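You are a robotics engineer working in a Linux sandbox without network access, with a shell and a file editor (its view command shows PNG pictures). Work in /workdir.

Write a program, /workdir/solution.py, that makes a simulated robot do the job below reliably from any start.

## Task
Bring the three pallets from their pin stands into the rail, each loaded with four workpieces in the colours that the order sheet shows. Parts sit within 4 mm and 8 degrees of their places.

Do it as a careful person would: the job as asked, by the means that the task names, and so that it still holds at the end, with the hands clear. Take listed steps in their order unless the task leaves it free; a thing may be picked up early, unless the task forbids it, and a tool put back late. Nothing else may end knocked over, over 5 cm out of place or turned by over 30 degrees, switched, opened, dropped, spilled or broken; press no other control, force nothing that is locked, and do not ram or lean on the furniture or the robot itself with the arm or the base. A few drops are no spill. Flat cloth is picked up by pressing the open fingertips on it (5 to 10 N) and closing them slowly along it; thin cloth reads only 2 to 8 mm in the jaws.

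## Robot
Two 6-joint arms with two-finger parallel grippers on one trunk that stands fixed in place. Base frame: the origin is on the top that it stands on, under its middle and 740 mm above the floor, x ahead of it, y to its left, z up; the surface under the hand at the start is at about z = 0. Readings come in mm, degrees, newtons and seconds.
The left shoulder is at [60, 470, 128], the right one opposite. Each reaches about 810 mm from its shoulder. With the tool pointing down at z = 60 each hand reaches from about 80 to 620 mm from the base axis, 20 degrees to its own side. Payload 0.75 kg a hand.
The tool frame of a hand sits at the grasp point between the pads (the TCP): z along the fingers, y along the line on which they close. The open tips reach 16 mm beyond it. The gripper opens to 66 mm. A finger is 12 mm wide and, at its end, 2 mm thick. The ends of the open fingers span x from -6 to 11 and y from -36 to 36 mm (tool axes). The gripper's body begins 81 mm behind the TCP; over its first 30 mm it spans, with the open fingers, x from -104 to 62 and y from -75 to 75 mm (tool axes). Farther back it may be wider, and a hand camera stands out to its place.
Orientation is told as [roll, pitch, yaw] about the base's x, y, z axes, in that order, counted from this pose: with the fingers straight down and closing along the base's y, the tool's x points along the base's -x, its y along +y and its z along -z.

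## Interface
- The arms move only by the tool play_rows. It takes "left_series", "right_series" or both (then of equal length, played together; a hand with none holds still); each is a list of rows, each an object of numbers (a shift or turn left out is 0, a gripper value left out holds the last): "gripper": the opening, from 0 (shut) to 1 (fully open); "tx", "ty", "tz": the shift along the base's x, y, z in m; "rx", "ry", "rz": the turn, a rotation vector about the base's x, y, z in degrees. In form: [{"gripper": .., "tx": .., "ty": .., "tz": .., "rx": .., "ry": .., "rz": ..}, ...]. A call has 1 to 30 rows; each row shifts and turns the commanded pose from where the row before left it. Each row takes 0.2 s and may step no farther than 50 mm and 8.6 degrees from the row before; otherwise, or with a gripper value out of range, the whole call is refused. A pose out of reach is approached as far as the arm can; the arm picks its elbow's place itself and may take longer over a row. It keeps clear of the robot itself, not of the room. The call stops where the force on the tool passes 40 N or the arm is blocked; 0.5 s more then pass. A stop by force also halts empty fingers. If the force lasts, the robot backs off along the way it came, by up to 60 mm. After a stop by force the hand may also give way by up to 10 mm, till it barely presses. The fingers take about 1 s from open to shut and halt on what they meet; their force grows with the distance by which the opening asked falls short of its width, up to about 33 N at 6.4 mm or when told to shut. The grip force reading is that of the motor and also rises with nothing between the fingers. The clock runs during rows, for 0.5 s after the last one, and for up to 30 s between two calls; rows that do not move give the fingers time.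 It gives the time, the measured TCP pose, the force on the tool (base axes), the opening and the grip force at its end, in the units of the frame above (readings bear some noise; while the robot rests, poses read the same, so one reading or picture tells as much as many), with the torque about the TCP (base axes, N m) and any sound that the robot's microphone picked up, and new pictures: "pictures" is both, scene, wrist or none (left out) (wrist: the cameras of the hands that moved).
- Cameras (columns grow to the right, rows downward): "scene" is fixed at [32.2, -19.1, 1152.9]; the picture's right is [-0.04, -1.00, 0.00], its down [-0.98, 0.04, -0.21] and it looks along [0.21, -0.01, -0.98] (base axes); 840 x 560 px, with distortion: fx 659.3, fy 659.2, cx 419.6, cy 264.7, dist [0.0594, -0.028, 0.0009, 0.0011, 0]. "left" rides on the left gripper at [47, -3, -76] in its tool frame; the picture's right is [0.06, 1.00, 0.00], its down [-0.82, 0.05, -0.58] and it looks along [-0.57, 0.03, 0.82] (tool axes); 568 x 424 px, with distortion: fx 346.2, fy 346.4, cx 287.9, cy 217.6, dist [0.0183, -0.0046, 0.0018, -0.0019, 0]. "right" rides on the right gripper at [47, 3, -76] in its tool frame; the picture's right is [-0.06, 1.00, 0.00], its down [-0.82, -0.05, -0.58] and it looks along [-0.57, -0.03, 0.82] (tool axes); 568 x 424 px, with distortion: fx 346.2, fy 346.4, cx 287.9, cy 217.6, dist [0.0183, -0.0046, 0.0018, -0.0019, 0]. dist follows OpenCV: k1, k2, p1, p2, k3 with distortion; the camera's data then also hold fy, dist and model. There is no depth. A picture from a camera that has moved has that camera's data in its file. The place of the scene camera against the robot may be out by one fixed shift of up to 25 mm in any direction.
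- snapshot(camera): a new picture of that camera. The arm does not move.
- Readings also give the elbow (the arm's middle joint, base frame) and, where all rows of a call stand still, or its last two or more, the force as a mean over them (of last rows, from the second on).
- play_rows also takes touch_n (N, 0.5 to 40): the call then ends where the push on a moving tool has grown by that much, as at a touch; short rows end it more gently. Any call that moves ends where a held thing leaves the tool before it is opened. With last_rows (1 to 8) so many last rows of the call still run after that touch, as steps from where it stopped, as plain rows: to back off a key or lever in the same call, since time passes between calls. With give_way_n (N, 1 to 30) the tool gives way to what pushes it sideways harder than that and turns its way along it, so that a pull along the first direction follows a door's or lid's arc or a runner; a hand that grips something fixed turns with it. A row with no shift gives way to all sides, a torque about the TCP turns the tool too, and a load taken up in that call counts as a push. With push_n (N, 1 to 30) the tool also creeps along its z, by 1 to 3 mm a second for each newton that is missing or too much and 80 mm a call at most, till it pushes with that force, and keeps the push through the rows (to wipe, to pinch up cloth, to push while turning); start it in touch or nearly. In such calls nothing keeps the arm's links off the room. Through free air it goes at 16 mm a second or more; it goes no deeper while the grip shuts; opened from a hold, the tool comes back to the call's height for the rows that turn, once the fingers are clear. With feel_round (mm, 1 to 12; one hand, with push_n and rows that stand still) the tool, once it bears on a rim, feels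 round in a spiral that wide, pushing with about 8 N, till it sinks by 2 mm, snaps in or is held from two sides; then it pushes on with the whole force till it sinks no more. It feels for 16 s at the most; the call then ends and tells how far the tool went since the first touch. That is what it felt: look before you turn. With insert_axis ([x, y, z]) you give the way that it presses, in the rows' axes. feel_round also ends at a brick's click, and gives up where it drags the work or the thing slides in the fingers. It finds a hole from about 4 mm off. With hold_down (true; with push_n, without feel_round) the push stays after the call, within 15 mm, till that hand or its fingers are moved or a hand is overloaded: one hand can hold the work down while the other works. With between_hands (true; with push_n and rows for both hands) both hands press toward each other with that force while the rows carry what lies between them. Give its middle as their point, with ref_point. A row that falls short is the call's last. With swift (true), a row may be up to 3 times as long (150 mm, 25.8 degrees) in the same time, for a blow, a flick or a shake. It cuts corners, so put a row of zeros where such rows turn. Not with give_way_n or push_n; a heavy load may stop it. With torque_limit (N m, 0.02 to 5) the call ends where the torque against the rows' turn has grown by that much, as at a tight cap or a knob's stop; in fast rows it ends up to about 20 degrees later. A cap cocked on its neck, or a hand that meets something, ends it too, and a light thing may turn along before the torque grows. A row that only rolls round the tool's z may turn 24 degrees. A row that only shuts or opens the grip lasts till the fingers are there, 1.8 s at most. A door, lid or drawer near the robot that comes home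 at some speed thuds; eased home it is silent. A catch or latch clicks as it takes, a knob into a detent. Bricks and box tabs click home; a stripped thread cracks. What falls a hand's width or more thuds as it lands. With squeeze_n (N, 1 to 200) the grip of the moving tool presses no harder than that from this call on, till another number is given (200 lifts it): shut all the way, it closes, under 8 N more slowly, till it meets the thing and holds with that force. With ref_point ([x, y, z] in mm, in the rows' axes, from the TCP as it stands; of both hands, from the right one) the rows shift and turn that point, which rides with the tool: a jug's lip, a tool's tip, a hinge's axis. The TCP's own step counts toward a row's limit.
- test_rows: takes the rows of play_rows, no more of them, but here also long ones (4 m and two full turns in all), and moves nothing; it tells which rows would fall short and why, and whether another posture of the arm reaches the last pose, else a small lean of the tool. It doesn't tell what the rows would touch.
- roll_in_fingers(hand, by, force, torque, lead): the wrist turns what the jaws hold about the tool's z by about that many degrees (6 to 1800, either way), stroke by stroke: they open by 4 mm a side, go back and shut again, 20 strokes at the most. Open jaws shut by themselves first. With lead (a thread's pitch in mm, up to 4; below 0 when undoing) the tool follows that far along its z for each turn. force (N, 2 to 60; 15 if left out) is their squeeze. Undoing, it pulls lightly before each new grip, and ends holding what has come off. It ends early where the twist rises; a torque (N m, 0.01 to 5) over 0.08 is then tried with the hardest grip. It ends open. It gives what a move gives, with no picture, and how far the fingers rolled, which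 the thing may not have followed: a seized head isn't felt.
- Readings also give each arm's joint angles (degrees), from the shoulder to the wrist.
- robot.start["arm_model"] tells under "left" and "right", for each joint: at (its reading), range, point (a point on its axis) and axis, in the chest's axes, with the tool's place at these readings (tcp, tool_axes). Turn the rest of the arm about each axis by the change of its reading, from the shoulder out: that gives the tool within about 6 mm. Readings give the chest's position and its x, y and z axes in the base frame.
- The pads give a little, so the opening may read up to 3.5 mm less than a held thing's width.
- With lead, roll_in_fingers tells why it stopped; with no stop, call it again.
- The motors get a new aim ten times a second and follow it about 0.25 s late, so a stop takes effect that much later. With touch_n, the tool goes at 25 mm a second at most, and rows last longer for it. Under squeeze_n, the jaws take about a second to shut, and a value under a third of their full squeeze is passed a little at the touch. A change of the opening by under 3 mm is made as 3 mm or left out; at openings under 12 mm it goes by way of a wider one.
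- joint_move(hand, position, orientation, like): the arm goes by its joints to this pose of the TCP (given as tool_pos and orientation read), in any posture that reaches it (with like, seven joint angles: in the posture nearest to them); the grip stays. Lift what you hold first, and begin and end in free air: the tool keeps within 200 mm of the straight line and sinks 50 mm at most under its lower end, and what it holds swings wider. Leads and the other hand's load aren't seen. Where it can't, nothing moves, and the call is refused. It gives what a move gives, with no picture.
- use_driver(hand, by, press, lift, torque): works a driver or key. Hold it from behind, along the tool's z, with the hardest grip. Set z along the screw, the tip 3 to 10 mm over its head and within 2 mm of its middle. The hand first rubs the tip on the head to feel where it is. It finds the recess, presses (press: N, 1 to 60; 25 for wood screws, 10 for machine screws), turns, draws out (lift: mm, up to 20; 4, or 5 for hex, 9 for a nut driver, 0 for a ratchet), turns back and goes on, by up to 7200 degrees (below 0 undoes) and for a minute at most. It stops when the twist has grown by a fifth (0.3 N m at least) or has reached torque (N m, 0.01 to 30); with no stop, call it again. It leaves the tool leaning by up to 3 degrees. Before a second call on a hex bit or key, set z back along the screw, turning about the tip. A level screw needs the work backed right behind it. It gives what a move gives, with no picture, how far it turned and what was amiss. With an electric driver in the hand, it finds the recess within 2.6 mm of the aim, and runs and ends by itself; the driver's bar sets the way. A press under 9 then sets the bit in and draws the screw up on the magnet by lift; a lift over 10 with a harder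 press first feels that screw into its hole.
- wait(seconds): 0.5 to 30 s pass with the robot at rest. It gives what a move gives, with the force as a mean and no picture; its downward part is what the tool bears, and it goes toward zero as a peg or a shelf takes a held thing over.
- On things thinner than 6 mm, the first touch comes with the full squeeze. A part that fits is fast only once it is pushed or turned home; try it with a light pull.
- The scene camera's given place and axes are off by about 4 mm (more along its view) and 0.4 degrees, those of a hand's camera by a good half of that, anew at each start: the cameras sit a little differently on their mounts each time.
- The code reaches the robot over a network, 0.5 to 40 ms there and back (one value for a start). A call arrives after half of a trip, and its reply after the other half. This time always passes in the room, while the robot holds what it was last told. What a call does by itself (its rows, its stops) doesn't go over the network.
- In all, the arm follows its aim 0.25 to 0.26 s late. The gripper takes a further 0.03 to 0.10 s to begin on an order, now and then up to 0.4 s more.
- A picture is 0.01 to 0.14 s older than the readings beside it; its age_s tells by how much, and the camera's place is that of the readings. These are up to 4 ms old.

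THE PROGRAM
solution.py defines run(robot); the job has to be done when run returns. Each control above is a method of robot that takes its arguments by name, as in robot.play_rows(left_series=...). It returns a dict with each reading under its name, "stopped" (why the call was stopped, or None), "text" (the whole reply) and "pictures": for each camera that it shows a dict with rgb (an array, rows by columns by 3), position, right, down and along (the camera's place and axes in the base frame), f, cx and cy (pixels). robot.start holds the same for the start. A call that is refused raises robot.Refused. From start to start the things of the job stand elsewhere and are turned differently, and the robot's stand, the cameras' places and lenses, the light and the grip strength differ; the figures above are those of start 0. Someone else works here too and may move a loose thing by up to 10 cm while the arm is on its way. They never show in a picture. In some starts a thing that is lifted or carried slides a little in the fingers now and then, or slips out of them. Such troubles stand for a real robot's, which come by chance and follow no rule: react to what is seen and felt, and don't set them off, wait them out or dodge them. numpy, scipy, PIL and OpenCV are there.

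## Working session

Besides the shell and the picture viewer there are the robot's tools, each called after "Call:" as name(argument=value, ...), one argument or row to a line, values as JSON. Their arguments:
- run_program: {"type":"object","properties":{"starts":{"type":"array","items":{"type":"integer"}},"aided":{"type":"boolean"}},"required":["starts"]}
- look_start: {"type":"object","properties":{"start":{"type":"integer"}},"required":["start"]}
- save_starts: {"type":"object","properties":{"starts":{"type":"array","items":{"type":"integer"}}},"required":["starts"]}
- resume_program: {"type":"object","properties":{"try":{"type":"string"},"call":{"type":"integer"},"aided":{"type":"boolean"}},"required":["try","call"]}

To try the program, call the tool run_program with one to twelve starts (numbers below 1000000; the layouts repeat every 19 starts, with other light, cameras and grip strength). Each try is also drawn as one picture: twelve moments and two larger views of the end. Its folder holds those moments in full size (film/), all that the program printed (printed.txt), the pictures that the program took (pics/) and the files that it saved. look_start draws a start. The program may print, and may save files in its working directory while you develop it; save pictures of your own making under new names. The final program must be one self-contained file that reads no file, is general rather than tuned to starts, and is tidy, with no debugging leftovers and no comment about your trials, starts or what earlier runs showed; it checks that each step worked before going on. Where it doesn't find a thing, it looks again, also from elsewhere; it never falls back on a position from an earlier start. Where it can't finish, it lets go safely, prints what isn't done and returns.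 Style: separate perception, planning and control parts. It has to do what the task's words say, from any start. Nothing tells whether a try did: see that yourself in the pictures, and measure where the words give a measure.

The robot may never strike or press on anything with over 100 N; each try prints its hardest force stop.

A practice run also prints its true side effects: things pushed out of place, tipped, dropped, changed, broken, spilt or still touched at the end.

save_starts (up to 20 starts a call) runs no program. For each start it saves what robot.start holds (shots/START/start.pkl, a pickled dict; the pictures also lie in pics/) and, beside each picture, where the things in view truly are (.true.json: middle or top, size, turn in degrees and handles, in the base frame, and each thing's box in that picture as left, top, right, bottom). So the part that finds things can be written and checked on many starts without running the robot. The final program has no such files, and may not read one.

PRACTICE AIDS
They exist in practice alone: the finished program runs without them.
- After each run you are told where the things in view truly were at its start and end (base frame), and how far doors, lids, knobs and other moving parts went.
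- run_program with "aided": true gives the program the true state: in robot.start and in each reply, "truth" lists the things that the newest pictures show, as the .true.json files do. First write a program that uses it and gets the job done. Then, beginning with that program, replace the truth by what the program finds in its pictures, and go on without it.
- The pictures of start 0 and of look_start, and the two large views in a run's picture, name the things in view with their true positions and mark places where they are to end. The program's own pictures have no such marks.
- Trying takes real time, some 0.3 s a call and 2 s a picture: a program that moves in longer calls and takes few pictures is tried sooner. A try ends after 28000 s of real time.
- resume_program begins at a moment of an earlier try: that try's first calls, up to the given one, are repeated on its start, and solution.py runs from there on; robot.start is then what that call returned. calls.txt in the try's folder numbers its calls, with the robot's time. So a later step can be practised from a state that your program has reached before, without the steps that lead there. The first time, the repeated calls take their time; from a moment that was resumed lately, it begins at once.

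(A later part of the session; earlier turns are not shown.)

```bash
cd /workdir; cat src/p_job.py dev/tail.py
```

```text
# =============================================================================
# The job
# =============================================================================

class Job:
    MOST_SETBACKS = 20

    def __init__(self, robot):
        self.robot = robot
        self.arms = [Arm(robot, hand) for hand in ("left", "right")]
        self.busy = None            # the arm that is out over the bench
        self.load = None            # what it holds, and that thing's pose in the tool frame
        self.bench = self.scene = self.slot_phase = None
        self.sightings = {}         # bay: the arm that measured it, and the pose that it found

    def run(self):
        for _ in range(self.MOST_SETBACKS):
            try:
                if self.work():
                    print("All three pallets are in the rail, loaded as the sheet shows.")
                    return
            except (Trouble, self.robot.Refused) as trouble:
                print("Taking a fresh look:", trouble)
        self.give_up()

    def work(self):
        """One pass over what is left of the job; tells whether all is done."""
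        if self.load:
            self.set_aside(self.busy)
        self.survey()
        self.read_sheet()
        while move := self.bench.next_move(self.arms, self.busy):
            self.bring(*move)
        if self.bench.open_places():
            raise Trouble("nothing is in sight for " + ", ".join(map(str, self.bench.open_places())))
        for bay, (arm, _) in self.sightings.items():
            self.bring(arm, self.bench.done[Place(bay)], Place(bay))
        self.survey()
        return not self.bench.open_places()

    def give_up(self):
        try:
            if self.load:
                self.drop_gently(self.busy)
            self.use(None)
        except (Trouble, self.robot.Refused) as trouble:
            print("Could not draw back:", trouble)
        if self.bench is None:
            print("Not done: the rail and the order sheet were not found, so nothing was moved.")
        else:
            for place in self.bench.open_places():
                print(f"Not done: {self.bench.wanted[place]} in {place}.")

    # --- Taking stock

    def survey(self):
        self.use(None)
        if self.bench is None:
            for arm in self.arms:
                arm.move(arm.pose.raised(max(arm.pose.p[2], 200)), self.rest_pose(arm), opening=FULL_OPENING)
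        view = View(self.robot.snapshot(camera="scene")["pictures"]["scene"])
        if self.bench is None:
            self.scene, self.slot_phase = align_scene(view) or (view.pose, None)
            rail, sheet = find_rail(view.at(self.scene)), find_sheet(view.at(self.scene))
            if self.slot_phase is None or rail is None or sheet is None:
                raise Trouble("the bench, the rail or the order sheet is not in sight")
            self.bench = Bench(rail, sheet)
            self.note_order(view.at(self.scene), sheet)
        self.bench.refresh(view.at(self.scene))

    def note_order(self, view, sheet):
        self.bench.wanted.update({Place(*pocket): colour for pocket, colour in read_order(view, sheet).items()})

    def read_sheet(self):
        """Read with a hand's camera what the scene camera could not make out."""
        for bay in BAYS:
            for aside in (0, 40, -40):
                if any(Place(bay, corner) not in self.bench.wanted for corner in CORNERS):
                    diagram = self.bench.sheet @ disc_middle(bay, (0, 0))
                    arm = self.use(min(self.arms, key=lambda arm: apart(diagram, arm.shoulder)))
                    self.travel(arm, arm.within_reach(
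                        downward(diagram + [-150, aside, 130]) @ Pose([0, 0, 0], turn(-Y * 35))))
                    view = arm.look()
                    fit = view.fit(sheet_outline, self.bench.sheet, [8, 8, 4, 1, 3, 3], (16, 8, 4, 2))
                    if fit.support > 0.5:
                        self.note_order(view, fit.pose)
        if len(self.bench.wanted) < len(BAYS) * (1 + len(CORNERS)):
            raise Trouble("the order sheet cannot be read")

    def take_bearings(self, arm):
        """Teach an arm where it is: the slots tell all but which slot is which, and a bay tells that."""
        bay = min((self.bench.pose_of(Place(bay)).p for bay in BAYS), key=lambda p: apart(p, arm.shoulder))
        outward = Y * np.sign(arm.shoulder[1])
        arm.calibration.mount = measure_mount(View(self.robot.start["pictures"][arm.hand]), arm.hand,
                                              self.robot.start[arm.hand + "_finger_gap"]) or arm.calibration.mount
        for back, aside in ((55, 0), (80, 20), (30, 20), (55, -30)):
            self.travel(arm, downward(bay + [-back, 0, 185] + outward * aside))
            view = arm.look()
            slots = fit_slots(view, self.slot_phase, arm.calibration.camera_doubt(arm.q))
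            seen = find_bay(view.at(view.pose.moved(slots[0])), bay, 58) if slots else None
            if seen is not None:
                step = slots[0] + np.r_[round((bay - seen)[0] / SLOT_PITCH) * SLOT_PITCH, (bay - seen)[1], np.zeros(4)]
                if arm.calibration.learn(arm.q, step, slots[1] + np.diag([0, 1 / 3 ** 2, 0, 0, 0, 0])):
                    break
        else:
            raise Trouble(f"the {arm.hand} hand's camera does not find the rail")
        arm.slot_phase = self.slot_phase
        for aside, yaw in ((60, 45), (140, -45)):
            self.travel(arm, downward(bay + [-30, 0, 160] + outward * aside, yaw))
            arm.look()

    def sight_bay(self, arm, bay):
        """Measure an empty bay with the arm that is to put a pallet into it."""
        expected = self.bench.pose_of(Place(bay)).p
        for back, height in ((45, 150), (60, 175), (35, 165)):
            self.travel(arm, arm.within_reach(downward(expected + [-back, 0, height])))
            view = arm.look()
            seen = find_bay(view, expected, 12)
            if seen is not None:
                arm.calibration.learn(arm.q, np.r_[0, (expected - seen)[1], np.zeros(4)], np.diag([0, 4, 0, 0, 0, 0]))
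                seen = arm.calibration.camera(arm.q) @ (view.pose.inverse() @ seen)
                self.sightings[bay] = arm, Pose(seen).raised(RAIL_FLOOR)
                self.bench.rail[0] = seen[0]
                return
        raise Trouble(f"{Place(bay)} is not found, or not empty")

    # --- Getting about

    @staticmethod
    def rest_pose(arm):
        return downward([300, 560 * np.sign(arm.shoulder[1]), 230])

    def use(self, arm):
        """Make this the arm that works, with the other one out of the way and out of the picture."""
        if self.busy not in (None, arm):
            self.travel(self.busy, self.rest_pose(self.busy))
        self.busy = arm
        if arm and arm.slot_phase is None:
            self.take_bearings(arm)
        return arm

    def travel(self, arm, goal):
        """Straight up out of whatever the hand is in, across, and down to a goal; an empty hand opens."""
        if self.load:
            points = np.concatenate([gripper_points(arm.gap), load_points(*self.load)])
            solids = self.bench.solids([self.load[0], *self.bench.pieces_on(self.load[0])])
        else:
            points, solids = gripper_points(FULL_OPENING), self.bench.solids()
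        up, *onward = route(arm, goal, points, solids)
        if up.p[2] > arm.pose.p[2] + 1:
            arm.move(up, stride=STEADY)
            if arm.pose.p[2] < up.p[2] - 4:
                arm.move(up, stride=STEADY)
        arm.move(*onward, opening=None if self.load else FULL_OPENING)

    # --- Moving one thing

    def bring(self, arm, thing, place):
        """Get a thing into a place, or out of the way, and see from close by that it is there."""
        self.use(arm)
        self.bench.setbacks[place] += 1
        if place and place.corner is None and self.sightings.get(place.bay, [None])[0] is not arm:
            self.sight_bay(arm, place.bay)
        yaw = place.yaw if place else 0.0
        for attempt in range(4):
            self.examine(arm, thing, yaw)
            miss = self.miss(thing, place)
            if miss < (1.8 if attempt < 2 else 3.0):
                self.bench.done[place] = thing
                del self.bench.setbacks[place]
                return
            self.bench.done.pop(place, None)
            self.pick(arm, thing, yaw)
            if place is None:
                self.set_aside(arm)
                return
            if np.isfinite(miss):
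                self.centre(arm, place)
            else:
                self.put(arm, place)
        raise Trouble(f"the {thing.kind} does not go into {place}")

    def miss(self, thing, place):
        """How far a thing that is down in its place is from the middle of it; infinite if it is not down."""
        if place is None:
            return np.inf
        target = self.bench.pose_of(place) if place.corner else self.sightings[place.bay][1]
        offset = apart(thing.pose.p, target.p)
        if offset > 7 or abs(thing.pose.p[2] - target.p[2]) > 3.5 or thing.pose.tilt > (6 if place.corner else 3):
            return np.inf
        return 0.0 if place.corner else offset + abs(np.radians(thing.pose.yaw)) * POCKET_OFFSET * 2 ** 0.5

    def examine(self, arm, thing, yaw):
        """Bring a thing's pose up to date with the hand's camera."""
        grasp = self.grasp_for(arm, thing, yaw)
        for shift in ([0, 0, 0], [15, 8, -25]):
            self.travel(arm, arm.within_reach(grasp @ Pose(np.add(handling(thing).viewpoint, shift))))
            view = arm.look()
            if thing.kind == "pallet":
                pose = locate_pallet(view, thing.pose, [piece.pose for piece in self.bench.pieces_on(thing)])
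            else:
                sunk = any(thing in self.bench.pieces_on(other) for other in self.bench.things if other.kind == "pallet")
                pose = locate_piece(view, thing.pose, sunk)
                if pose and is_red(top_colour(view, pose)[0]) != (thing.kind == "red"):
                    pose = None
            if pose:
                thing.pose = pose
                return
        raise Trouble(f"the {thing.kind} is not where it was")

    def grasp_for(self, arm, thing, yaw):
        if thing.kind == "pallet":
            yaw = thing.pose.yaw
        return plan_grasp(arm, thing, yaw, self.bench.solids([thing]))

    def pick(self, arm, thing, yaw):
        rule, grasp = handling(thing), self.grasp_for(arm, thing, yaw)
        out = -grasp.axis
        above = grasp.shifted(out * rule.approach)
        arm.move(above.shifted(out * 12), stride=STEADY, opening=rule.opening)
        arm.move(above, stride=GENTLE)
        arm.settle(above, 1.2)
        if arm.move(grasp, stride=GENTLE * 2, free=False) @ out < -3.5:
            arm.move(above, stride=STEADY, free=False)
            raise Trouble(f"the fingers do not get down round the {thing.kind}")
        arm.set_opening(0)
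        if abs(arm.gap - rule.width) > 2.5:
            arm.set_opening(rule.opening)
            raise Trouble(f"the fingers missed the {thing.kind}")
        grip = arm.pose.inverse() @ thing.pose
        self.load = thing, grip.shifted(-Y * (grip @ (Z * rule.held_at))[1])

    def put(self, arm, place):
        """Carry the load to a place, measure both from above, and lower it in."""
        thing = self.load[0]
        target = self.bench.pose_of(place) if place.corner else self.sightings[place.bay][1]
        for _ in range(3):
            view = self.hover(arm, target, place.yaw)
            if place.corner:
                target = self.measure_pocket(view, place)
            if self.lower(arm, target, place.yaw, handling(thing).mouth):
                return
        raise Trouble(f"the {thing.kind} sticks on the way into {place}")

    def set_aside(self, arm):
        if arm.gap < handling(self.load[0]).width / 2:
            self.load = None
            return
        target = self.bench.free_spot(self.load[0], self.arms)
        self.travel(arm, downward([*target.p[:2], max(arm.pose.p[2], 130)]))
        try:
            self.hover(arm, target, 0.0)
            if self.lower(arm, target, 0.0, 6):
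                return
        except Trouble as trouble:
            print("Putting it down by feel:", trouble)
        self.drop_gently(arm)

    def hover(self, arm, target, yaw):
        """Hold the load over a target and see how it sits in the fingers; gives the picture."""
        thing, grip = self.load
        tool = lifted(self.release_for(arm, target, yaw), load_points(thing, grip))
        self.travel(arm, arm.within_reach(tool @ Pose(-X * (15 if thing.kind != "pallet" else 0))))
        view = arm.look()
        fit = held_thing(view.at(arm.pose.inverse() @ view.pose), handling(thing).shape, grip)
        if arm.gap < handling(thing).width / 2 or fit.support < 0.45:
            raise Trouble(f"the {thing.kind} is not seen in the fingers")
        self.load = thing, fit.pose
        return view

    def measure_pocket(self, view, place):
        pallet = self.bench.done[Place(place.bay)]
        thing, grip = self.load
        pieces = [piece.pose for piece in self.bench.pieces_on(pallet) if piece is not thing] + [self.busy.pose @ grip]
        fit = settle_pallet(view, upright(pallet.pose.raised(RAIL_FLOOR).p, pallet.pose.yaw), 6, span(3, 3),
                            [3, 3, 1, 0.3, 0.3, 2], pieces)
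        if fit.support < 0.5:
            raise Trouble(f"{place} is not found, or not empty")
        pallet.pose = fit.pose
        return Pose(seat(fit.pose, place.corner).p)

    def release_for(self, arm, target, yaw):
        thing, grip = self.load
        return plan_release(arm, thing, grip, target, yaw, self.bench.solids([thing, *self.bench.pieces_on(thing)]))

    def lower(self, arm, target, yaw, mouth):
        """Ease the load down to a target and let go; tells whether it got there unhindered."""
        tool = self.release_for(arm, target, yaw)
        arm.move(tool.raised(arm.pose.p[2]), tool.shifted(Z * (mouth + 16)), stride=STEADY)
        for height in (9, 3):
            arm.move(tool.shifted(Z * (mouth + height)), stride=GENTLE)
        arm.settle(tool.shifted(Z * (mouth + 2.5)), 0.7)
        for height in np.linspace(mouth, 0.5, round(mouth / 5.5) + 1)[1:]:
            if arm.move(tool.shifted(Z * height), stride=GENTLE, free=False)[2] < -2.5 and height > 1:
                return False
        self.release(arm, target)
        return True

    def centre(self, arm, place):
        """Ease a pallet that is down in its bay into the middle of it."""
        target = self.sightings[place.bay][1]
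        tool = self.release_for(arm, target, 0.0).raised(arm.pose.p[2])
        arm.move(tool.shifted(Z * 3), stride=GENTLE)
        arm.settle(tool.shifted(Z * 2.5), 0.7)
        arm.move(tool, stride=GENTLE, free=False)
        self.release(arm, target)

    def release(self, arm, target):
        thing = self.load[0]
        arm.set_opening(handling(thing).release)
        thing.pose, self.load = target, None

    def drop_gently(self, arm):
        """Lower the load onto whatever is under it and let go."""
        thing, grip = self.load
        while (arm.pose @ load_points(thing, grip))[:, 2].min() > 0:
            if arm.move(arm.pose.shifted(-Z * 6), stride=GENTLE, free=False)[2] < -3:
                break
        self.release(arm, arm.pose @ grip)


def run(robot):
    Job(robot).run()


# ------------------------------ development logging (not part of the solution)
import pickle as _pickle, sys as _sys, time as _time, traceback as _tb
np.set_printoptions(precision=1, suppress=True, linewidth=200, floatmode="fixed", sign=" ")
LOG, LOOKS, MOVES = [], [], []


class _Robot:
    def __init__(self, robot):
        self._r, self.start, self.Refused = robot, robot.start, robot.Refused
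        LOG.append(("start", {}, robot.start))

    def __getattr__(self, name):
        def call(**k):
            o = getattr(self._r, name)(**k)
            LOG.append((name, k, o))
            snd = [l for l in o["text"].split("\n") if "sound" in l or "heard" in l]
            if o.get("stopped") or snd:
                print(f"[{len(LOG) - 1}] STOP", o.get("stopped"), snd)
            return o
        return call


def _wrap(owner, name, after):
    get = owner.__getitem__ if isinstance(owner, dict) else lambda n: getattr(owner, n)
    old = get(name)

    def new(*a, **k):
        t = _time.process_time()
        r = old(*a, **k)
        after(r, _sys._getframe(1).f_code.co_name, _time.process_time() - t, *a, **k)
        return r
    owner.__setitem__(name, new) if isinstance(owner, dict) else setattr(owner, name, new)


def _n():
    return f"[{len(LOG) - 1} t{next(o['t'] for _, _, o in LOG[::-1] if 't' in o):.0f}]"


def _move(r, who, dt, arm, *goals, **k):
    MOVES.append(dict(i=len(LOG) - 1, who=who, hand=arm.hand, left=r, q=arm.q, command=arm.command, way=arm.way,
                      state=arm.friction.state.copy(), goal=goals[-1].p, free=k.get("free", True)))
    print(_n(), "   mv", who, arm.hand[0], goals[-1].p, "left", r, "rot %.1f" % norm(arm.pose.step_to(goals[-1])[3:]),
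          "gap", arm.gap, "" if k.get("free", True) else f"F {LOG[-1][2][arm.hand + '_wrist_force']}")


def _look(r, who, dt, arm):
    LOOKS.append(dict(i=len(LOG) - 1, who=who, hand=arm.hand, q=arm.q, gap=arm.gap, cam=(r.pose.p, r.pose.R),
                      tool=(arm.pose.p, arm.pose.R), mount=(arm.calibration.mount.p, arm.calibration.mount.R)))
    print(_n(), "  look", who, arm.hand, "cpu %.1f" % dt)


def _fit(name):
    def show(r, who, dt, *a, **k):
        print(_n(), "  ", name, who, r.pose.p, "yaw %.1f tilt %.1f sup %.2f seen %.2f" % (r.pose.yaw, r.pose.tilt, r.support, r.seen),
              "cpu %.1f" % dt) if who not in ("level_pallets", "<lambda>", "<listcomp>", "standing_pieces") else None
    return show


def _refresh(r, who, dt, bench, view):
    LOOKS.append(dict(i=len(LOG) - 1, who="survey", hand="scene", cam=(view.pose.p, view.pose.R)))
    print(_n(), "SURVEY cpu %.1f rail" % dt, bench.rail, "sheet", bench.sheet.p, "order",
          "".join(bench.wanted.get(Place(b, c), "?")[0] for b in BAYS for c in CORNERS), "done", len(bench.done))
    for t in bench.loose():
        print("      loose", t.kind, t.pose.p, "yaw %.0f tilt %.0f" % (t.pose.yaw, t.pose.tilt),
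              "" if t.kind == "pallet" else "shade %.2f" % shade_of(view, t.pose)[1])


_wrap(Arm, "move", _move)
_wrap(Arm, "look", _look)
_wrap(Arm, "set_opening", lambda r, who, dt, arm, o: print(_n(), "   grip", o, arm.gap))
_wrap(Calibration, "learn", lambda r, who, dt, c, q, step, info: print(_n(), "   cal", who, r, step[:3], np.round(step[3:] * 10), "/10"))
_wrap(Bench, "refresh", _refresh)
_wrap(Bench, "next_move", lambda r, who, dt, *a: r and print(_n(), "MOVE", r[0].hand, r[1].kind, r[1].pose.p, "->", r[2]))
_wrap(Job, "miss", lambda r, who, dt, job, thing, place: print(_n(), "  miss %.2f" % r, thing.kind, thing.pose.p))
_wrap(View, "fit", lambda r, who, dt, *a, **k: _fit("fit")(r, who, dt) if who == "locate_piece" else None)
_wrap(globals(), "find_bay", lambda r, who, dt, v, near, reach: print(_n(), "   bay", r, "expected", near))
for _name in ("held_thing", "settle_pallet", "tumbled_piece"):
    _wrap(globals(), _name, _fit(_name))
_run = run


def run(robot):
    t = _time.time()
    try:
        _run(_Robot(robot))
    except Exception:
        print("CRASH", _tb.format_exc())
    finally:
        print("real", round(_time.time() - t), "cpu", round(_time.process_time()), "calls", len(LOG), "looks", len(LOOKS))
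        if getattr(robot, "offline", False) is not True:
            _pickle.dump(LOG, open("log.pkl", "wb"))
            _pickle.dump((LOOKS, MOVES), open("looks.pkl", "wb"))
```

```bash
cd /workdir; cat src/c_bench.py src/d_things.py src/e_survey.py
```

```text
# =============================================================================
# Perception: the fingers, the bench and the rail
# =============================================================================

def camera_mount(hand):
    """Where a hand's camera is meant to sit, in the tool frame."""
    side = 1 if hand == "right" else -1
    return Pose([47.0, 2.8 * side, -75.6], nearest_rotation(
        [[-0.0598 * side, 0.9982, 0], [-0.8166, -0.0489 * side, -0.5752], [-0.5741, -0.0345 * side, 0.818]]))


def finger_corners(side, gap):
    """Near and far corner of a fingertip and a point up each of its edges, in the tool frame."""
    y = side * gap / 2
    if side < 0:
        return np.array([[8.49, y, 16.91], [-1.63, y, 16.90], [-9.43, y, -30], [14.42, y - 17, -15]])
    return np.array([[8.85, y, 15.89], [-1.15, y, 16.01], [-8.91, y, -30], [14.55, y + 17, -15]])


def measure_mount(view, hand, gap):
    """The camera's true pose in the tool frame, from the open fingers in its picture."""
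    parts = []
    for side in (-1, 1):
        near, far, inner, outer = finger_corners(side, gap)
        parts += [line(near, far, 12, side)[1:-1], line(far, inner, 24, side)[2:-2],
                  line(near + Y * side * 1.5, outer, 20, -side)[2:-2]]
    fingers = joined(parts)
    view = view.at(camera_mount(hand))
    shifts = grid(*[span(7, 0.7)] * 3)
    scores = view.match(fingers, shifts, 0.7)
    fits = [view.fit(lambda pose, eye: fingers.at(pose), Pose(shifts[i]), [3, 3, 3, 0.1, 0.1, 0.1])
            for i in peaks(scores, shifts, 2, 5)]
    best = max(fits, key=lambda fit: fit.support, default=None)
    return best.pose.inverse() @ view.pose if best and best.support > 0.6 else None


def mask_fingers(view, mount, gap):
    """Take the fingers out of the part of the picture that is in sight."""
    mask = np.zeros_like(view.clear)
    for side in (-1, 1):
        near, far, inner, outer = finger_corners(side, gap)
        knuckle = near + 1.25 * (outer - near)
        corners = [near, far, far + 1.6 * (inner - far), far + 1.6 * (inner - far) + Y * side * 150,
                   knuckle + Y * side * 150, knuckle]
        cv2.fillPoly(mask, [view.at(mount).project(np.array(corners)).round().astype(np.int32)], 1)
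    view.clear = view.clear * (1 - cv2.dilate(mask, np.ones((9, 9), np.uint8)))


def slot_rays(view):
    """Pairs of rays onto the two edges of dark stripes that run about along y."""
    eye = view.pose.p
    reach = min(1.6 * eye[2], 750)
    xs, ys = eye[0] + span(reach, 0.5), eye[1] + span(reach, reach / 64)
    plan, seen = (a.T for a in view.plan(xs, ys, 0))
    plan = plan * seen
    middle = ndimage.uniform_filter1d(plan, 7, axis=1)
    darkest = ndimage.minimum_filter1d(plan, 13, axis=1)
    beside = np.minimum(np.roll(darkest, 17, 1), np.roll(darkest, -17, 1))
    dips = seen & (middle < 0.6 * beside) & (beside > 35) & (middle == ndimage.minimum_filter1d(middle, 29, axis=1))
    pairs = []
    for row, column in zip(*np.nonzero(dips[:, 20:-20])):
        column += 20
        ends = []
        for side in (-1, 1):
            profile = plan[row, column::side][:16]
            level = (middle[row, column] + profile[14]) / 2
            k = np.argmax(profile > level)
            if k > 0:
                ends.append(xs[column] + side * 0.5 * (k - (profile[k] - level) / (profile[k] - profile[k - 1])))
        if len(ends) == 2 and 3 < ends[1] - ends[0] < 10:
            pairs.append([[x, ys[row], 0] for x in ends])
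    return unit(np.reshape(pairs, (-1, 2, 3)) - eye)


def fit_slots(view, phase, doubt):
    """The step that brings the camera into line with the bench's slots.

    The slots lie at x = phase + k * SLOT_PITCH; doubt is the covariance of the
    camera's pose.  Gives the step and the information gained, or None.
    """
    rays, eye = slot_rays(view), view.pose.p
    if len(rays) < 40:
        return None
    sigma, stiffness = np.sqrt(np.diag(doubt)), np.linalg.inv(doubt)
    some = rays.mean(1)[np.linspace(0, len(rays) - 1, 150).astype(int)]
    turns = grid(*[span(min(3 * s, 9), min(160 / eye[2], 1)) for s in sigma[3:]])
    turned = np.array([turn(v) for v in turns]) @ some.T
    starts = []
    for dz in span(min(3 * sigma[2], 36), 3):
        beat = np.exp(2j * np.pi / SLOT_PITCH * (eye[0] - phase - (eye[2] + dz) * turned[:, 0] / turned[:, 2])).mean(1)
        steps = np.c_[-np.angle(beat) * SLOT_PITCH / (2 * np.pi), np.tile([0, dz], (len(beat), 1)), turns]
        scores = np.abs(beat) - 0.01 * np.sum((steps / (sigma + 1)) ** 2, -1)
        starts.append((scores.max(), steps[scores.argmax()]))

    def misses(step):
        r = rays @ turn(step[3:]).T
        x = eye[0] + step[0] - (eye[2] + step[2]) * np.mean(r[..., 0] / r[..., 2], 1)
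        return wrap(x - phase, SLOT_PITCH) * r[:, 0, 2] ** 2 * view.K[0, 0] / eye[2]

    step, root = max(starts, key=lambda start: start[0])[1], np.linalg.cholesky(stiffness)
    for width in (3, 1, 0.4):
        step = least_squares(lambda s: np.r_[misses(s), 0.3 * s @ root], step, loss="cauchy", f_scale=width).x
    good = np.abs(misses(step)) < 0.8
    if good.sum() < 40 or good.mean() < 0.55:
        return None
    slopes = np.stack([(misses(step + 1e-3 * e) - misses(step))[good] * 1e3 for e in np.eye(6)], -1)
    return step, slopes.T @ slopes / 0.6 ** 2


def divider_scores(view, xs, ys, dividers):
    """For a grid of middles, 1 mm apart in y: how dark the dividers at these offsets stand out."""
    pad = int(np.max(np.abs(dividers))) + 20
    step = xs[1] - xs[0]
    extra = round(56 / step)
    plan, seen = view.plan(xs[0] + step * np.arange(-extra, len(xs) + extra),
                           ys[0] + np.arange(-pad, len(ys) + pad), RAIL_FLOOR)
    level = ndimage.uniform_filter1d(np.log(plan + 10), 9, axis=1)
    seen = ndimage.minimum_filter1d(seen, 37, axis=1)
    dip = np.clip(np.minimum(np.roll(level, 14, 1), np.roll(level, -14, 1)) - level, -0.3, 1.0)
    bars = ndimage.uniform_filter1d(dip * seen, 2 * extra + 1, axis=0)[extra:-extra]
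    return np.mean([bars[:, pad + round(d):pad + round(d) + len(ys)] for d in dividers], axis=0)


def find_rail(view):
    """The rail's middle on the bench, roughly, or None."""
    xs, ys = 300 + span(250, 2), span(300, 1)
    scores = divider_scores(view, xs, ys, BAY_PITCH * np.array([-1.5, -0.5, 0.5, 1.5]))
    i, j = np.unravel_index(scores.argmax(), scores.shape)
    return np.array([xs[i], ys[j], RAIL_FLOOR]) if scores[i, j] > 0.2 else None


def bay_outline(pose, eye):
    """Top edges of the rail's two walls along one bay, without the tabs at their middles."""
    top = WALL_TOP - RAIL_FLOOR
    return joined([line([side * x, end * 24, top], [side * x, end * 62, top], 12)
                   for side in (-1, 1) for x in (WALL_INNER, WALL_OUTER) for end in (-1, 1)]).at(pose)


def find_bay(view, near, reach):
    """The middle of an empty bay, looked for within reach of where it is expected, or None."""
    xs, ys = near[0] + span(reach, 1), near[1] + span(reach, 1)
    scores = divider_scores(view, xs, ys, (-BAY_PITCH / 2, BAY_PITCH / 2))
    i, j = np.unravel_index(scores.argmax(), scores.shape)
    if scores[i, j] < 0.15:
        return None
    crest = np.maximum(scores[i] - 0.6 * scores[i, j], 0) * (np.abs(ys - ys[j]) < 10)
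    rough = Pose([xs[i], crest @ ys / crest.sum(), RAIL_FLOOR])
    shifts = grid(span(14, 0.5), [0], [0])
    best = shifts[view.match(bay_outline(rough, None), shifts, 0.5).argmax()]
    fit = view.fit(bay_outline, rough.shifted(best), [3, 0.01, 0.2, 0.01, 0.01, 0.01], (2, 2))
    return fit.pose.p if fit.support > 0.4 else None


# =============================================================================
# Perception: workpieces, pallets and the order sheet
# =============================================================================

@dataclass(eq=False)
class Thing:
    kind: str           # "pallet", or a workpiece's colour
    pose: Pose


def piece_outline(pose, eye):
    eye, half = pose.inverse() @ eye, PIECE_HEIGHT / 2
    parts = [flanks(eye, PIECE_RADIUS, 2 - half, half - 2, 8)]
    for end in (1, -1):
        shoulder = circle(Z * end * (half - 1), PIECE_RADIUS, 60)
        if end * eye[2] > half + 5:
            face = circle(Z * end * half, PIECE_RADIUS - 1, 60)
            bevel = np.cross(shoulder.directions, Z) + Z * end
            parts += [face, shoulder[np.sum(unit(eye - shoulder.points) * bevel, -1) > 0.45]]
        else:
            parts.append(shoulder[shoulder.facing(eye)])
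    return joined(parts).at(pose)


def sunk_piece_outline(pose, eye):
    """What a pocket leaves in sight of a piece."""
    outline = piece_outline(pose, eye)
    return outline[(outline.points - pose.p) @ pose.axis > POCKET_RIM - POCKET_FLOOR - PIECE_HEIGHT / 2 + 1]


def pallet_outline(pose, eye, pieces=()):
    """The edges of a pallet that its handle and the given pieces leave in sight."""
    local = pose.inverse() @ eye
    parts = []
    for corner in CORNERS:
        middle = np.r_[np.multiply(corner, POCKET_OFFSET), 0]
        hole = circle(middle + Z * POCKET_FLOOR, HOLE_RADIUS, 20)
        through = hole.points + (local - hole.points) * (POCKET_RIM - POCKET_FLOOR) / (local[2] - POCKET_FLOOR)
        bend = circle(middle + Z * POCKET_RIM, PALLET_HALF - POCKET_OFFSET - 0.2, 40)
        parts += [circle(middle + Z * POCKET_RIM, POCKET_RADIUS, 40),
                  hole[norm((through - middle)[:, :2]) < POCKET_RADIUS - 2],
                  bend[np.all((bend.points - middle)[:, :2] * corner > 1, -1)]]
    for outward in (X, Y, -X, -Y):
        along = np.cross(Z, outward) * POCKET_OFFSET
        edge = outward * PALLET_HALF + Z * POCKET_RIM
        parts += [line(edge - along, edge + along, 12),
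                  circle(outward * SCREW_OFFSET + Z * (POCKET_RIM + 0.2), 1.3, 12, 1)]
    plate = joined(parts).at(pose)
    plate = plate[~behind(plate.points, eye, pose @ Pose(Z * 38), HANDLE_RADIUS + 1, 38)]
    handle = joined([circle(Z * (HANDLE_TOP - 0.2), HANDLE_RADIUS - 0.3, 28),
                     flanks(local, HANDLE_RADIUS, HANDLE_TOP - 18, HANDLE_TOP - 2, 5)]).at(pose)
    outline = joined([plate, handle])
    for piece in pieces:
        outline = outline[~behind(outline.points, eye, piece, PIECE_RADIUS + 1.2, PIECE_HEIGHT + 2)]
    return outline


def top_colour(view, pose):
    """Median colour of the end of a piece that faces the camera, and how unevenly it is tinted."""
    end = np.sign((view.pose.p - pose.p) @ pose.axis) * PIECE_HEIGHT / 2
    points = pose @ np.concatenate([circle(Z * end, r, 16).points for r in (5, 10, 14)])
    colours = view.colours(points)
    tints = colours / (colours.sum(-1, keepdims=True) + 30)
    return np.median(colours, 0), np.mean(norm(tints - np.median(tints, 0)))


def is_red(rgb):
    return rgb[..., 0] > 1.5 * np.maximum(rgb[..., 1], rgb[..., 2]) + 10


def is_blue(rgb):
    return (rgb[..., 2] > 1.5 * rgb[..., 0] + 12) & (rgb[..., 2] > 1.15 * rgb[..., 1])


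def standing_pieces(view, middle, reach, count):
    """Fits of upright pieces within reach (along x and y) of a point, the best first."""
    step = 1.5
    shifts = grid(span(reach[0], step), span(reach[1], step), [0])
    top = np.r_[middle[:2], TRAY_FLOOR + PIECE_HEIGHT - 1]
    scores = view.match(circle(top, PIECE_RADIUS - 0.5, 28), shifts, step)
    starts = [Pose(top + shifts[i] - Z * PIECE_HEIGHT / 2) for i in peaks(scores, shifts, 8, count) if scores[i] > 0.2]
    fits = [view.fit(piece_outline, start, [5, 5, 3, 1, 1, 0.01], (3, 2, 2)) for start in starts]
    return distinct([fit for fit in fits if fit.seen > 0.6], 30)


def tumbled_piece(view, near, reach):
    """Fit of a piece within reach of a point, however it lies and whatever it rests on."""
    step = 2.0
    shifts = grid(span(reach, step), span(reach, step), [0, 7, 14, 21, 28])
    tries = []
    for tilt, count in ((0, 1), (18, 6), (36, 12), (54, 16), (72, 20), (90, 12)):
        for heading in np.arange(count) * (180 if tilt == 90 else 360) / count:
            R = turn(Z * heading) @ turn(Y * tilt)
            pose = Pose([*near[:2], resting_height(R[:, 2])], R)
            scores = view.match(piece_outline(pose, view.pose.p)[::3], shifts, step)
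            tries.append((scores.max(), pose.shifted(shifts[scores.argmax()])))
    fits = [view.fit(piece_outline, pose, [6, 6, 6, 10, 10, 10], (6, 4, 3, 2, 2))
            for _, pose in sorted(tries, key=lambda one: -one[0])[:10]]
    return max(fits, key=lambda fit: fit.support * min(fit.seen + 0.3, 1))


def resting_height(axis):
    """How far a piece's middle is above its lowest point."""
    return PIECE_HEIGHT / 2 * abs(axis[2]) + PIECE_RADIUS * norm(axis[:2])


def locate_piece(view, expected, sunk):
    """Pose of the piece that is about where it is expected, or None."""
    shape = sunk_piece_outline if sunk else piece_outline
    shifts = grid(span(14, 1), span(14, 1), [0])
    start = expected.shifted(shifts[view.match(shape(expected, view.pose.p)[::2], shifts, 1).argmax()])
    fit = view.fit(shape, start, [4, 4, 3, 3, 3, 3])
    if fit.support < 0.6 or fit.seen < 0.6:
        fit = max(fit, tumbled_piece(view, expected.p, 24), key=lambda fit: fit.support)
    return fit.pose if fit.support > 0.5 and fit.seen > 0.5 else None


def distinct(found, spacing):
    """The best supported of things that would stand in one another."""
    kept = []
    for one in sorted(found, key=lambda one: -one.support):
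        if all(apart(one.pose.p, other.pose.p) > spacing for other in kept):
            kept.append(one)
    return kept


def handle_blueness(view, pose):
    points = pose @ circle(Z * HANDLE_TOP, HANDLE_RADIUS / 2, 12).points
    return np.mean(is_blue(view.colours(points)))


def level_pallets(view, middle, reach, count):
    """Fits of level pallets, on a stand or on the bench, within reach of a point."""
    fits = []
    shifts = grid(span(reach[0], 2), span(reach[1], 2), [0])
    for height in (STAND_HEIGHT, 2.0):
        feet = np.r_[middle[:2], height] + shifts
        feet = feet[is_blue(view.colours(feet + Z * HANDLE_TOP))]
        handle = view.match(circle(feet.mean(0) + Z * HANDLE_TOP, HANDLE_RADIUS, 16), feet - feet.mean(0), 1.5) \
            if len(feet) else np.zeros(1)
        for i in peaks(handle, feet, 8, 2 * count):
            fits.append(settle_pallet(view, Pose(feet[i]), 4, np.arange(-45, 45, 5), [4, 4, 3, 1, 1, 5]))
    return distinct([fit for fit in fits if fit.seen > 0.3 and handle_blueness(view, fit.pose) > 0.7], 60)[:count]


def settle_pallet(view, guess, reach, yaws, slack, pieces=()):
    """Fit of a pallet that lies within reach of a guess and is turned from it by about one of the yaws."""
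    def shape(pose, eye):
        return pallet_outline(pose, eye, pieces)

    step = 1.0 if view.scale(guess.p) > 1.2 else 2.0
    shifts = grid(span(reach, step), span(reach, step), [0]) @ guess.R.T
    tries = []
    for yaw in yaws:
        pose = guess @ upright([0, 0, 0], yaw)
        outline = shape(pose, view.pose.p)
        outline = outline[view.sees(outline.points) & (outline.sense == 0)][::2]
        if len(outline) > 15:
            scores = view.match(outline, shifts, step)
            tries.append((scores.max(), pose.shifted(shifts[scores.argmax()])))
    if not tries:
        return Fit(guess, 0.0, 0.0, np.full(6, 99.0))
    return view.fit(shape, max(tries, key=lambda one: one[0])[1], slack, (4, 3, 2, 1.5, 1.5))


def locate_pallet(view, expected, pieces):
    """Pose of the pallet that is about where it is expected, or None."""
    fit = settle_pallet(view, expected, 12, span(8, 4), [4, 4, 3, 2, 2, 5], pieces)
    return squared(fit.pose) if fit.support > 0.5 and fit.seen > 0.4 else None


def held_thing(view, shape, expected):
    """Fit of what the fingers hold, all in the tool frame; it may have slid or swung about the pads."""
    shifts = grid(span(12, 1), [0], 5 + span(12, 1))
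    tries = []
    for swing in span(60, 4):
        pose = Pose(PAD, turn(Y * swing)) @ expected.shifted(-PAD)
        outline = shape(pose, view.pose.p)
        scores = view.match(outline[outline.sense == 0][::3], shifts, 0.7) - 0.004 * norm(shifts) - 0.002 * abs(swing)
        tries.append((scores.max(), pose.shifted(shifts[scores.argmax()])))
    starts = [expected] + [pose for _, pose in sorted(tries, key=lambda one: -one[0])[:4]]
    fits = [view.fit(shape, start, [3, 1, 3, 1, 3, 3], (5, 3, 2, 1.5, 1.5)) for start in starts]
    return max(fits, key=lambda fit: fit.support - 0.004 * angle(fit.pose.axis, expected.axis))


SHEET_SLOPE, SHEET_WIDTH, SHEET_LENGTH = 59.5, 420.0, 297.0
DIAGRAM_MIDDLE, DIAGRAM_PITCH, DISC_OFFSET, DISC_RADIUS = 145.0, 132.0, 30.6, 24.0


def disc_middle(bay, corner):
    """Where the sheet shows a pocket, from the middle of its lower edge: x up the sheet, y to the left."""
    return np.array([DIAGRAM_MIDDLE + corner[0] * DISC_OFFSET, (1 - bay) * DIAGRAM_PITCH + corner[1] * DISC_OFFSET, 0])


def sheet_outline(pose, eye):
    discs = [circle(disc_middle(bay, corner), DISC_RADIUS, 12) for bay in BAYS for corner in CORNERS]
    return joined(discs + [circle(disc_middle(bay, (0, 0)), 8.3, 8) for bay in BAYS]).at(pose)


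def find_sheet(view):
    """Pose of the order sheet, or None; its three blue dots lead to it."""
    dots = np.array([disc_middle(bay, (0, 0)) for bay in BAYS])
    shifts = grid(span(200, 3), span(300, 3), [0])
    tries = []
    for yaw in span(24, 2):
        pose = Pose([500, 0, 4], turn(Z * yaw) @ turn(-Y * SHEET_SLOPE))
        likely = shifts[is_blue(view.colours(pose @ dots + shifts[:, None])).sum(1) >= 2]
        if len(likely):
            scores = view.match(sheet_outline(pose, None), likely, 3)
            tries.append((scores.max(), pose.shifted(likely[scores.argmax()])))
    fits = [view.fit(sheet_outline, pose, [10, 10, 4, 1, 3, 4]) for _, pose in sorted(tries, key=lambda t: -t[0])[:4]]
    best = max(fits, key=lambda fit: fit.support * fit.seen, default=None)
    return best.pose if best and best.support > 0.55 and best.seen > 0.3 else None


def read_order(view, sheet):
    """The colours of those discs on the sheet that can be told, by (bay, corner)."""
    order = {}
    for bay in BAYS:
        bare = sheet @ (disc_middle(bay, (0, 0)) + grid([-52, -12, 12, 52], [0], [0]))
        white = np.median(view.colours(bare).mean(-1))
        for corner in CORNERS:
            points = sheet @ (disc_middle(bay, corner) + grid([-16, -12, 12, 16], span(8, 4), [0]))
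            colours = view.colours(points[view.sees(points)])
            rim = sheet @ circle(disc_middle(bay, corner), DISC_RADIUS + 3.5, 24).points
            if len(colours) < 8 or np.mean(view.colours(rim).mean(-1) > 0.7 * white) < 0.5:
                continue
            shade = colours.mean(-1) / white
            votes = {"red": is_red(colours), "black": ~is_red(colours) & (shade < 0.5),
                     "silver": ~is_red(colours) & (shade > 0.62)}
            order.update({(bay, corner): name for name, vote in votes.items() if vote.mean() > 0.8})
    return order


def hidden_by_sheet(view, sheet, point):
    eye, point = sheet.inverse() @ np.array([view.pose.p, point])
    crossing = eye + (point - eye) * eye[2] / (eye[2] - point[2])
    return point[2] < 0 and 0 < crossing[0] < SHEET_LENGTH and abs(crossing[1]) < SHEET_WIDTH / 2


# =============================================================================
# Perception: the whole bench, from the scene camera
# =============================================================================

BENCH_MIDDLE, BENCH_REACH = np.array([340.0, 0.0, 0.0]), (330, 640)


def align_scene(view):
    """The scene camera's pose over the bench and the x of one of its slots, or None."""
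    found = fit_slots(view, 0, np.diag([100, 1, 15, 0.5, 0.5, 0.5]) ** 2)
    return found and (view.pose.moved(found[0] * [0, 1, 1, 1, 1, 1]), -found[0][0])


def shade_of(view, pose):
    """Colour of a piece's end, and its brightness against the bench round it."""
    colour = top_colour(view, pose)[0]
    plan, seen = view.plan(pose.p[0] + span(180, 6), pose.p[1] + span(180, 6), 0)
    return colour, colour.mean() / np.percentile(plan[seen], 70)


def colour_of(view, pose):
    colour, shade = shade_of(view, pose)
    return "red" if is_red(colour) else "black" if shade < 0.45 else "silver"


def pocket_content(view, pallet, corner):
    """Colour of what stands in a pocket, or None; an empty one is a little darker than the plate."""
    colour = top_colour(view, seat(pallet, corner))[0]
    shade = colour.mean() / np.median(view.colours(pallet @ (circle(Z * POCKET_RIM, 40, 4).points)).mean(-1))
    return "red" if is_red(colour) else "black" if shade < 0.42 else "silver" if shade > 0.88 else None


def find_pallets(view, sheet):
    return [Thing("pallet", squared(fit.pose)) for fit in level_pallets(view, BENCH_MIDDLE, BENCH_REACH, 8)
            if fit.support > 0.5 and not hidden_by_sheet(view, sheet, fit.pose @ (Z * HANDLE_TOP))]


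def find_pieces(view, sheet, pallets):
    """The upright pieces, in the pallets' pockets and anywhere else."""
    pieces = [Thing(colour, seat(pallet.pose, corner)) for pallet in pallets for corner in CORNERS
              if pallet.pose.p[2] < STAND_HEIGHT / 2 and (colour := pocket_content(view, pallet.pose, corner))]
    return pieces + [Thing(colour_of(view, fit.pose), fit.pose)
                     for fit in standing_pieces(view, BENCH_MIDDLE, BENCH_REACH, 70)
                     if fit.support > 0.6 and not hidden_by_sheet(view, sheet, fit.pose.p + Z * PIECE_HEIGHT / 2)
                     and all(apart(fit.pose.p, pallet.pose.p) > PALLET_HALF + 15 for pallet in pallets)]


def bare_bench(view):
    """Points on the bench, and how far each is from anything that does not look like bench."""
    step = 5
    xs, ys = BENCH_MIDDLE[0] + span(BENCH_REACH[0], step), span(BENCH_REACH[1], step)
    points = grid(xs, ys, [0]).reshape(len(xs), len(ys), 3)
    colours = ndimage.grey_closing(view.colours(points), (5, 1, 1))
    usual = np.percentile(colours.reshape(-1, 3), 65, axis=0)
    ratio = (colours + 5) / (usual + 5)
    bare = view.sees(points) & (ratio.min(-1) > 0.55) & (ratio.max(-1) < 1.3 * ratio.min(-1))
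    return points.reshape(-1, 3), step * ndimage.distance_transform_edt(np.pad(bare, 1))[1:-1, 1:-1].ravel()
```

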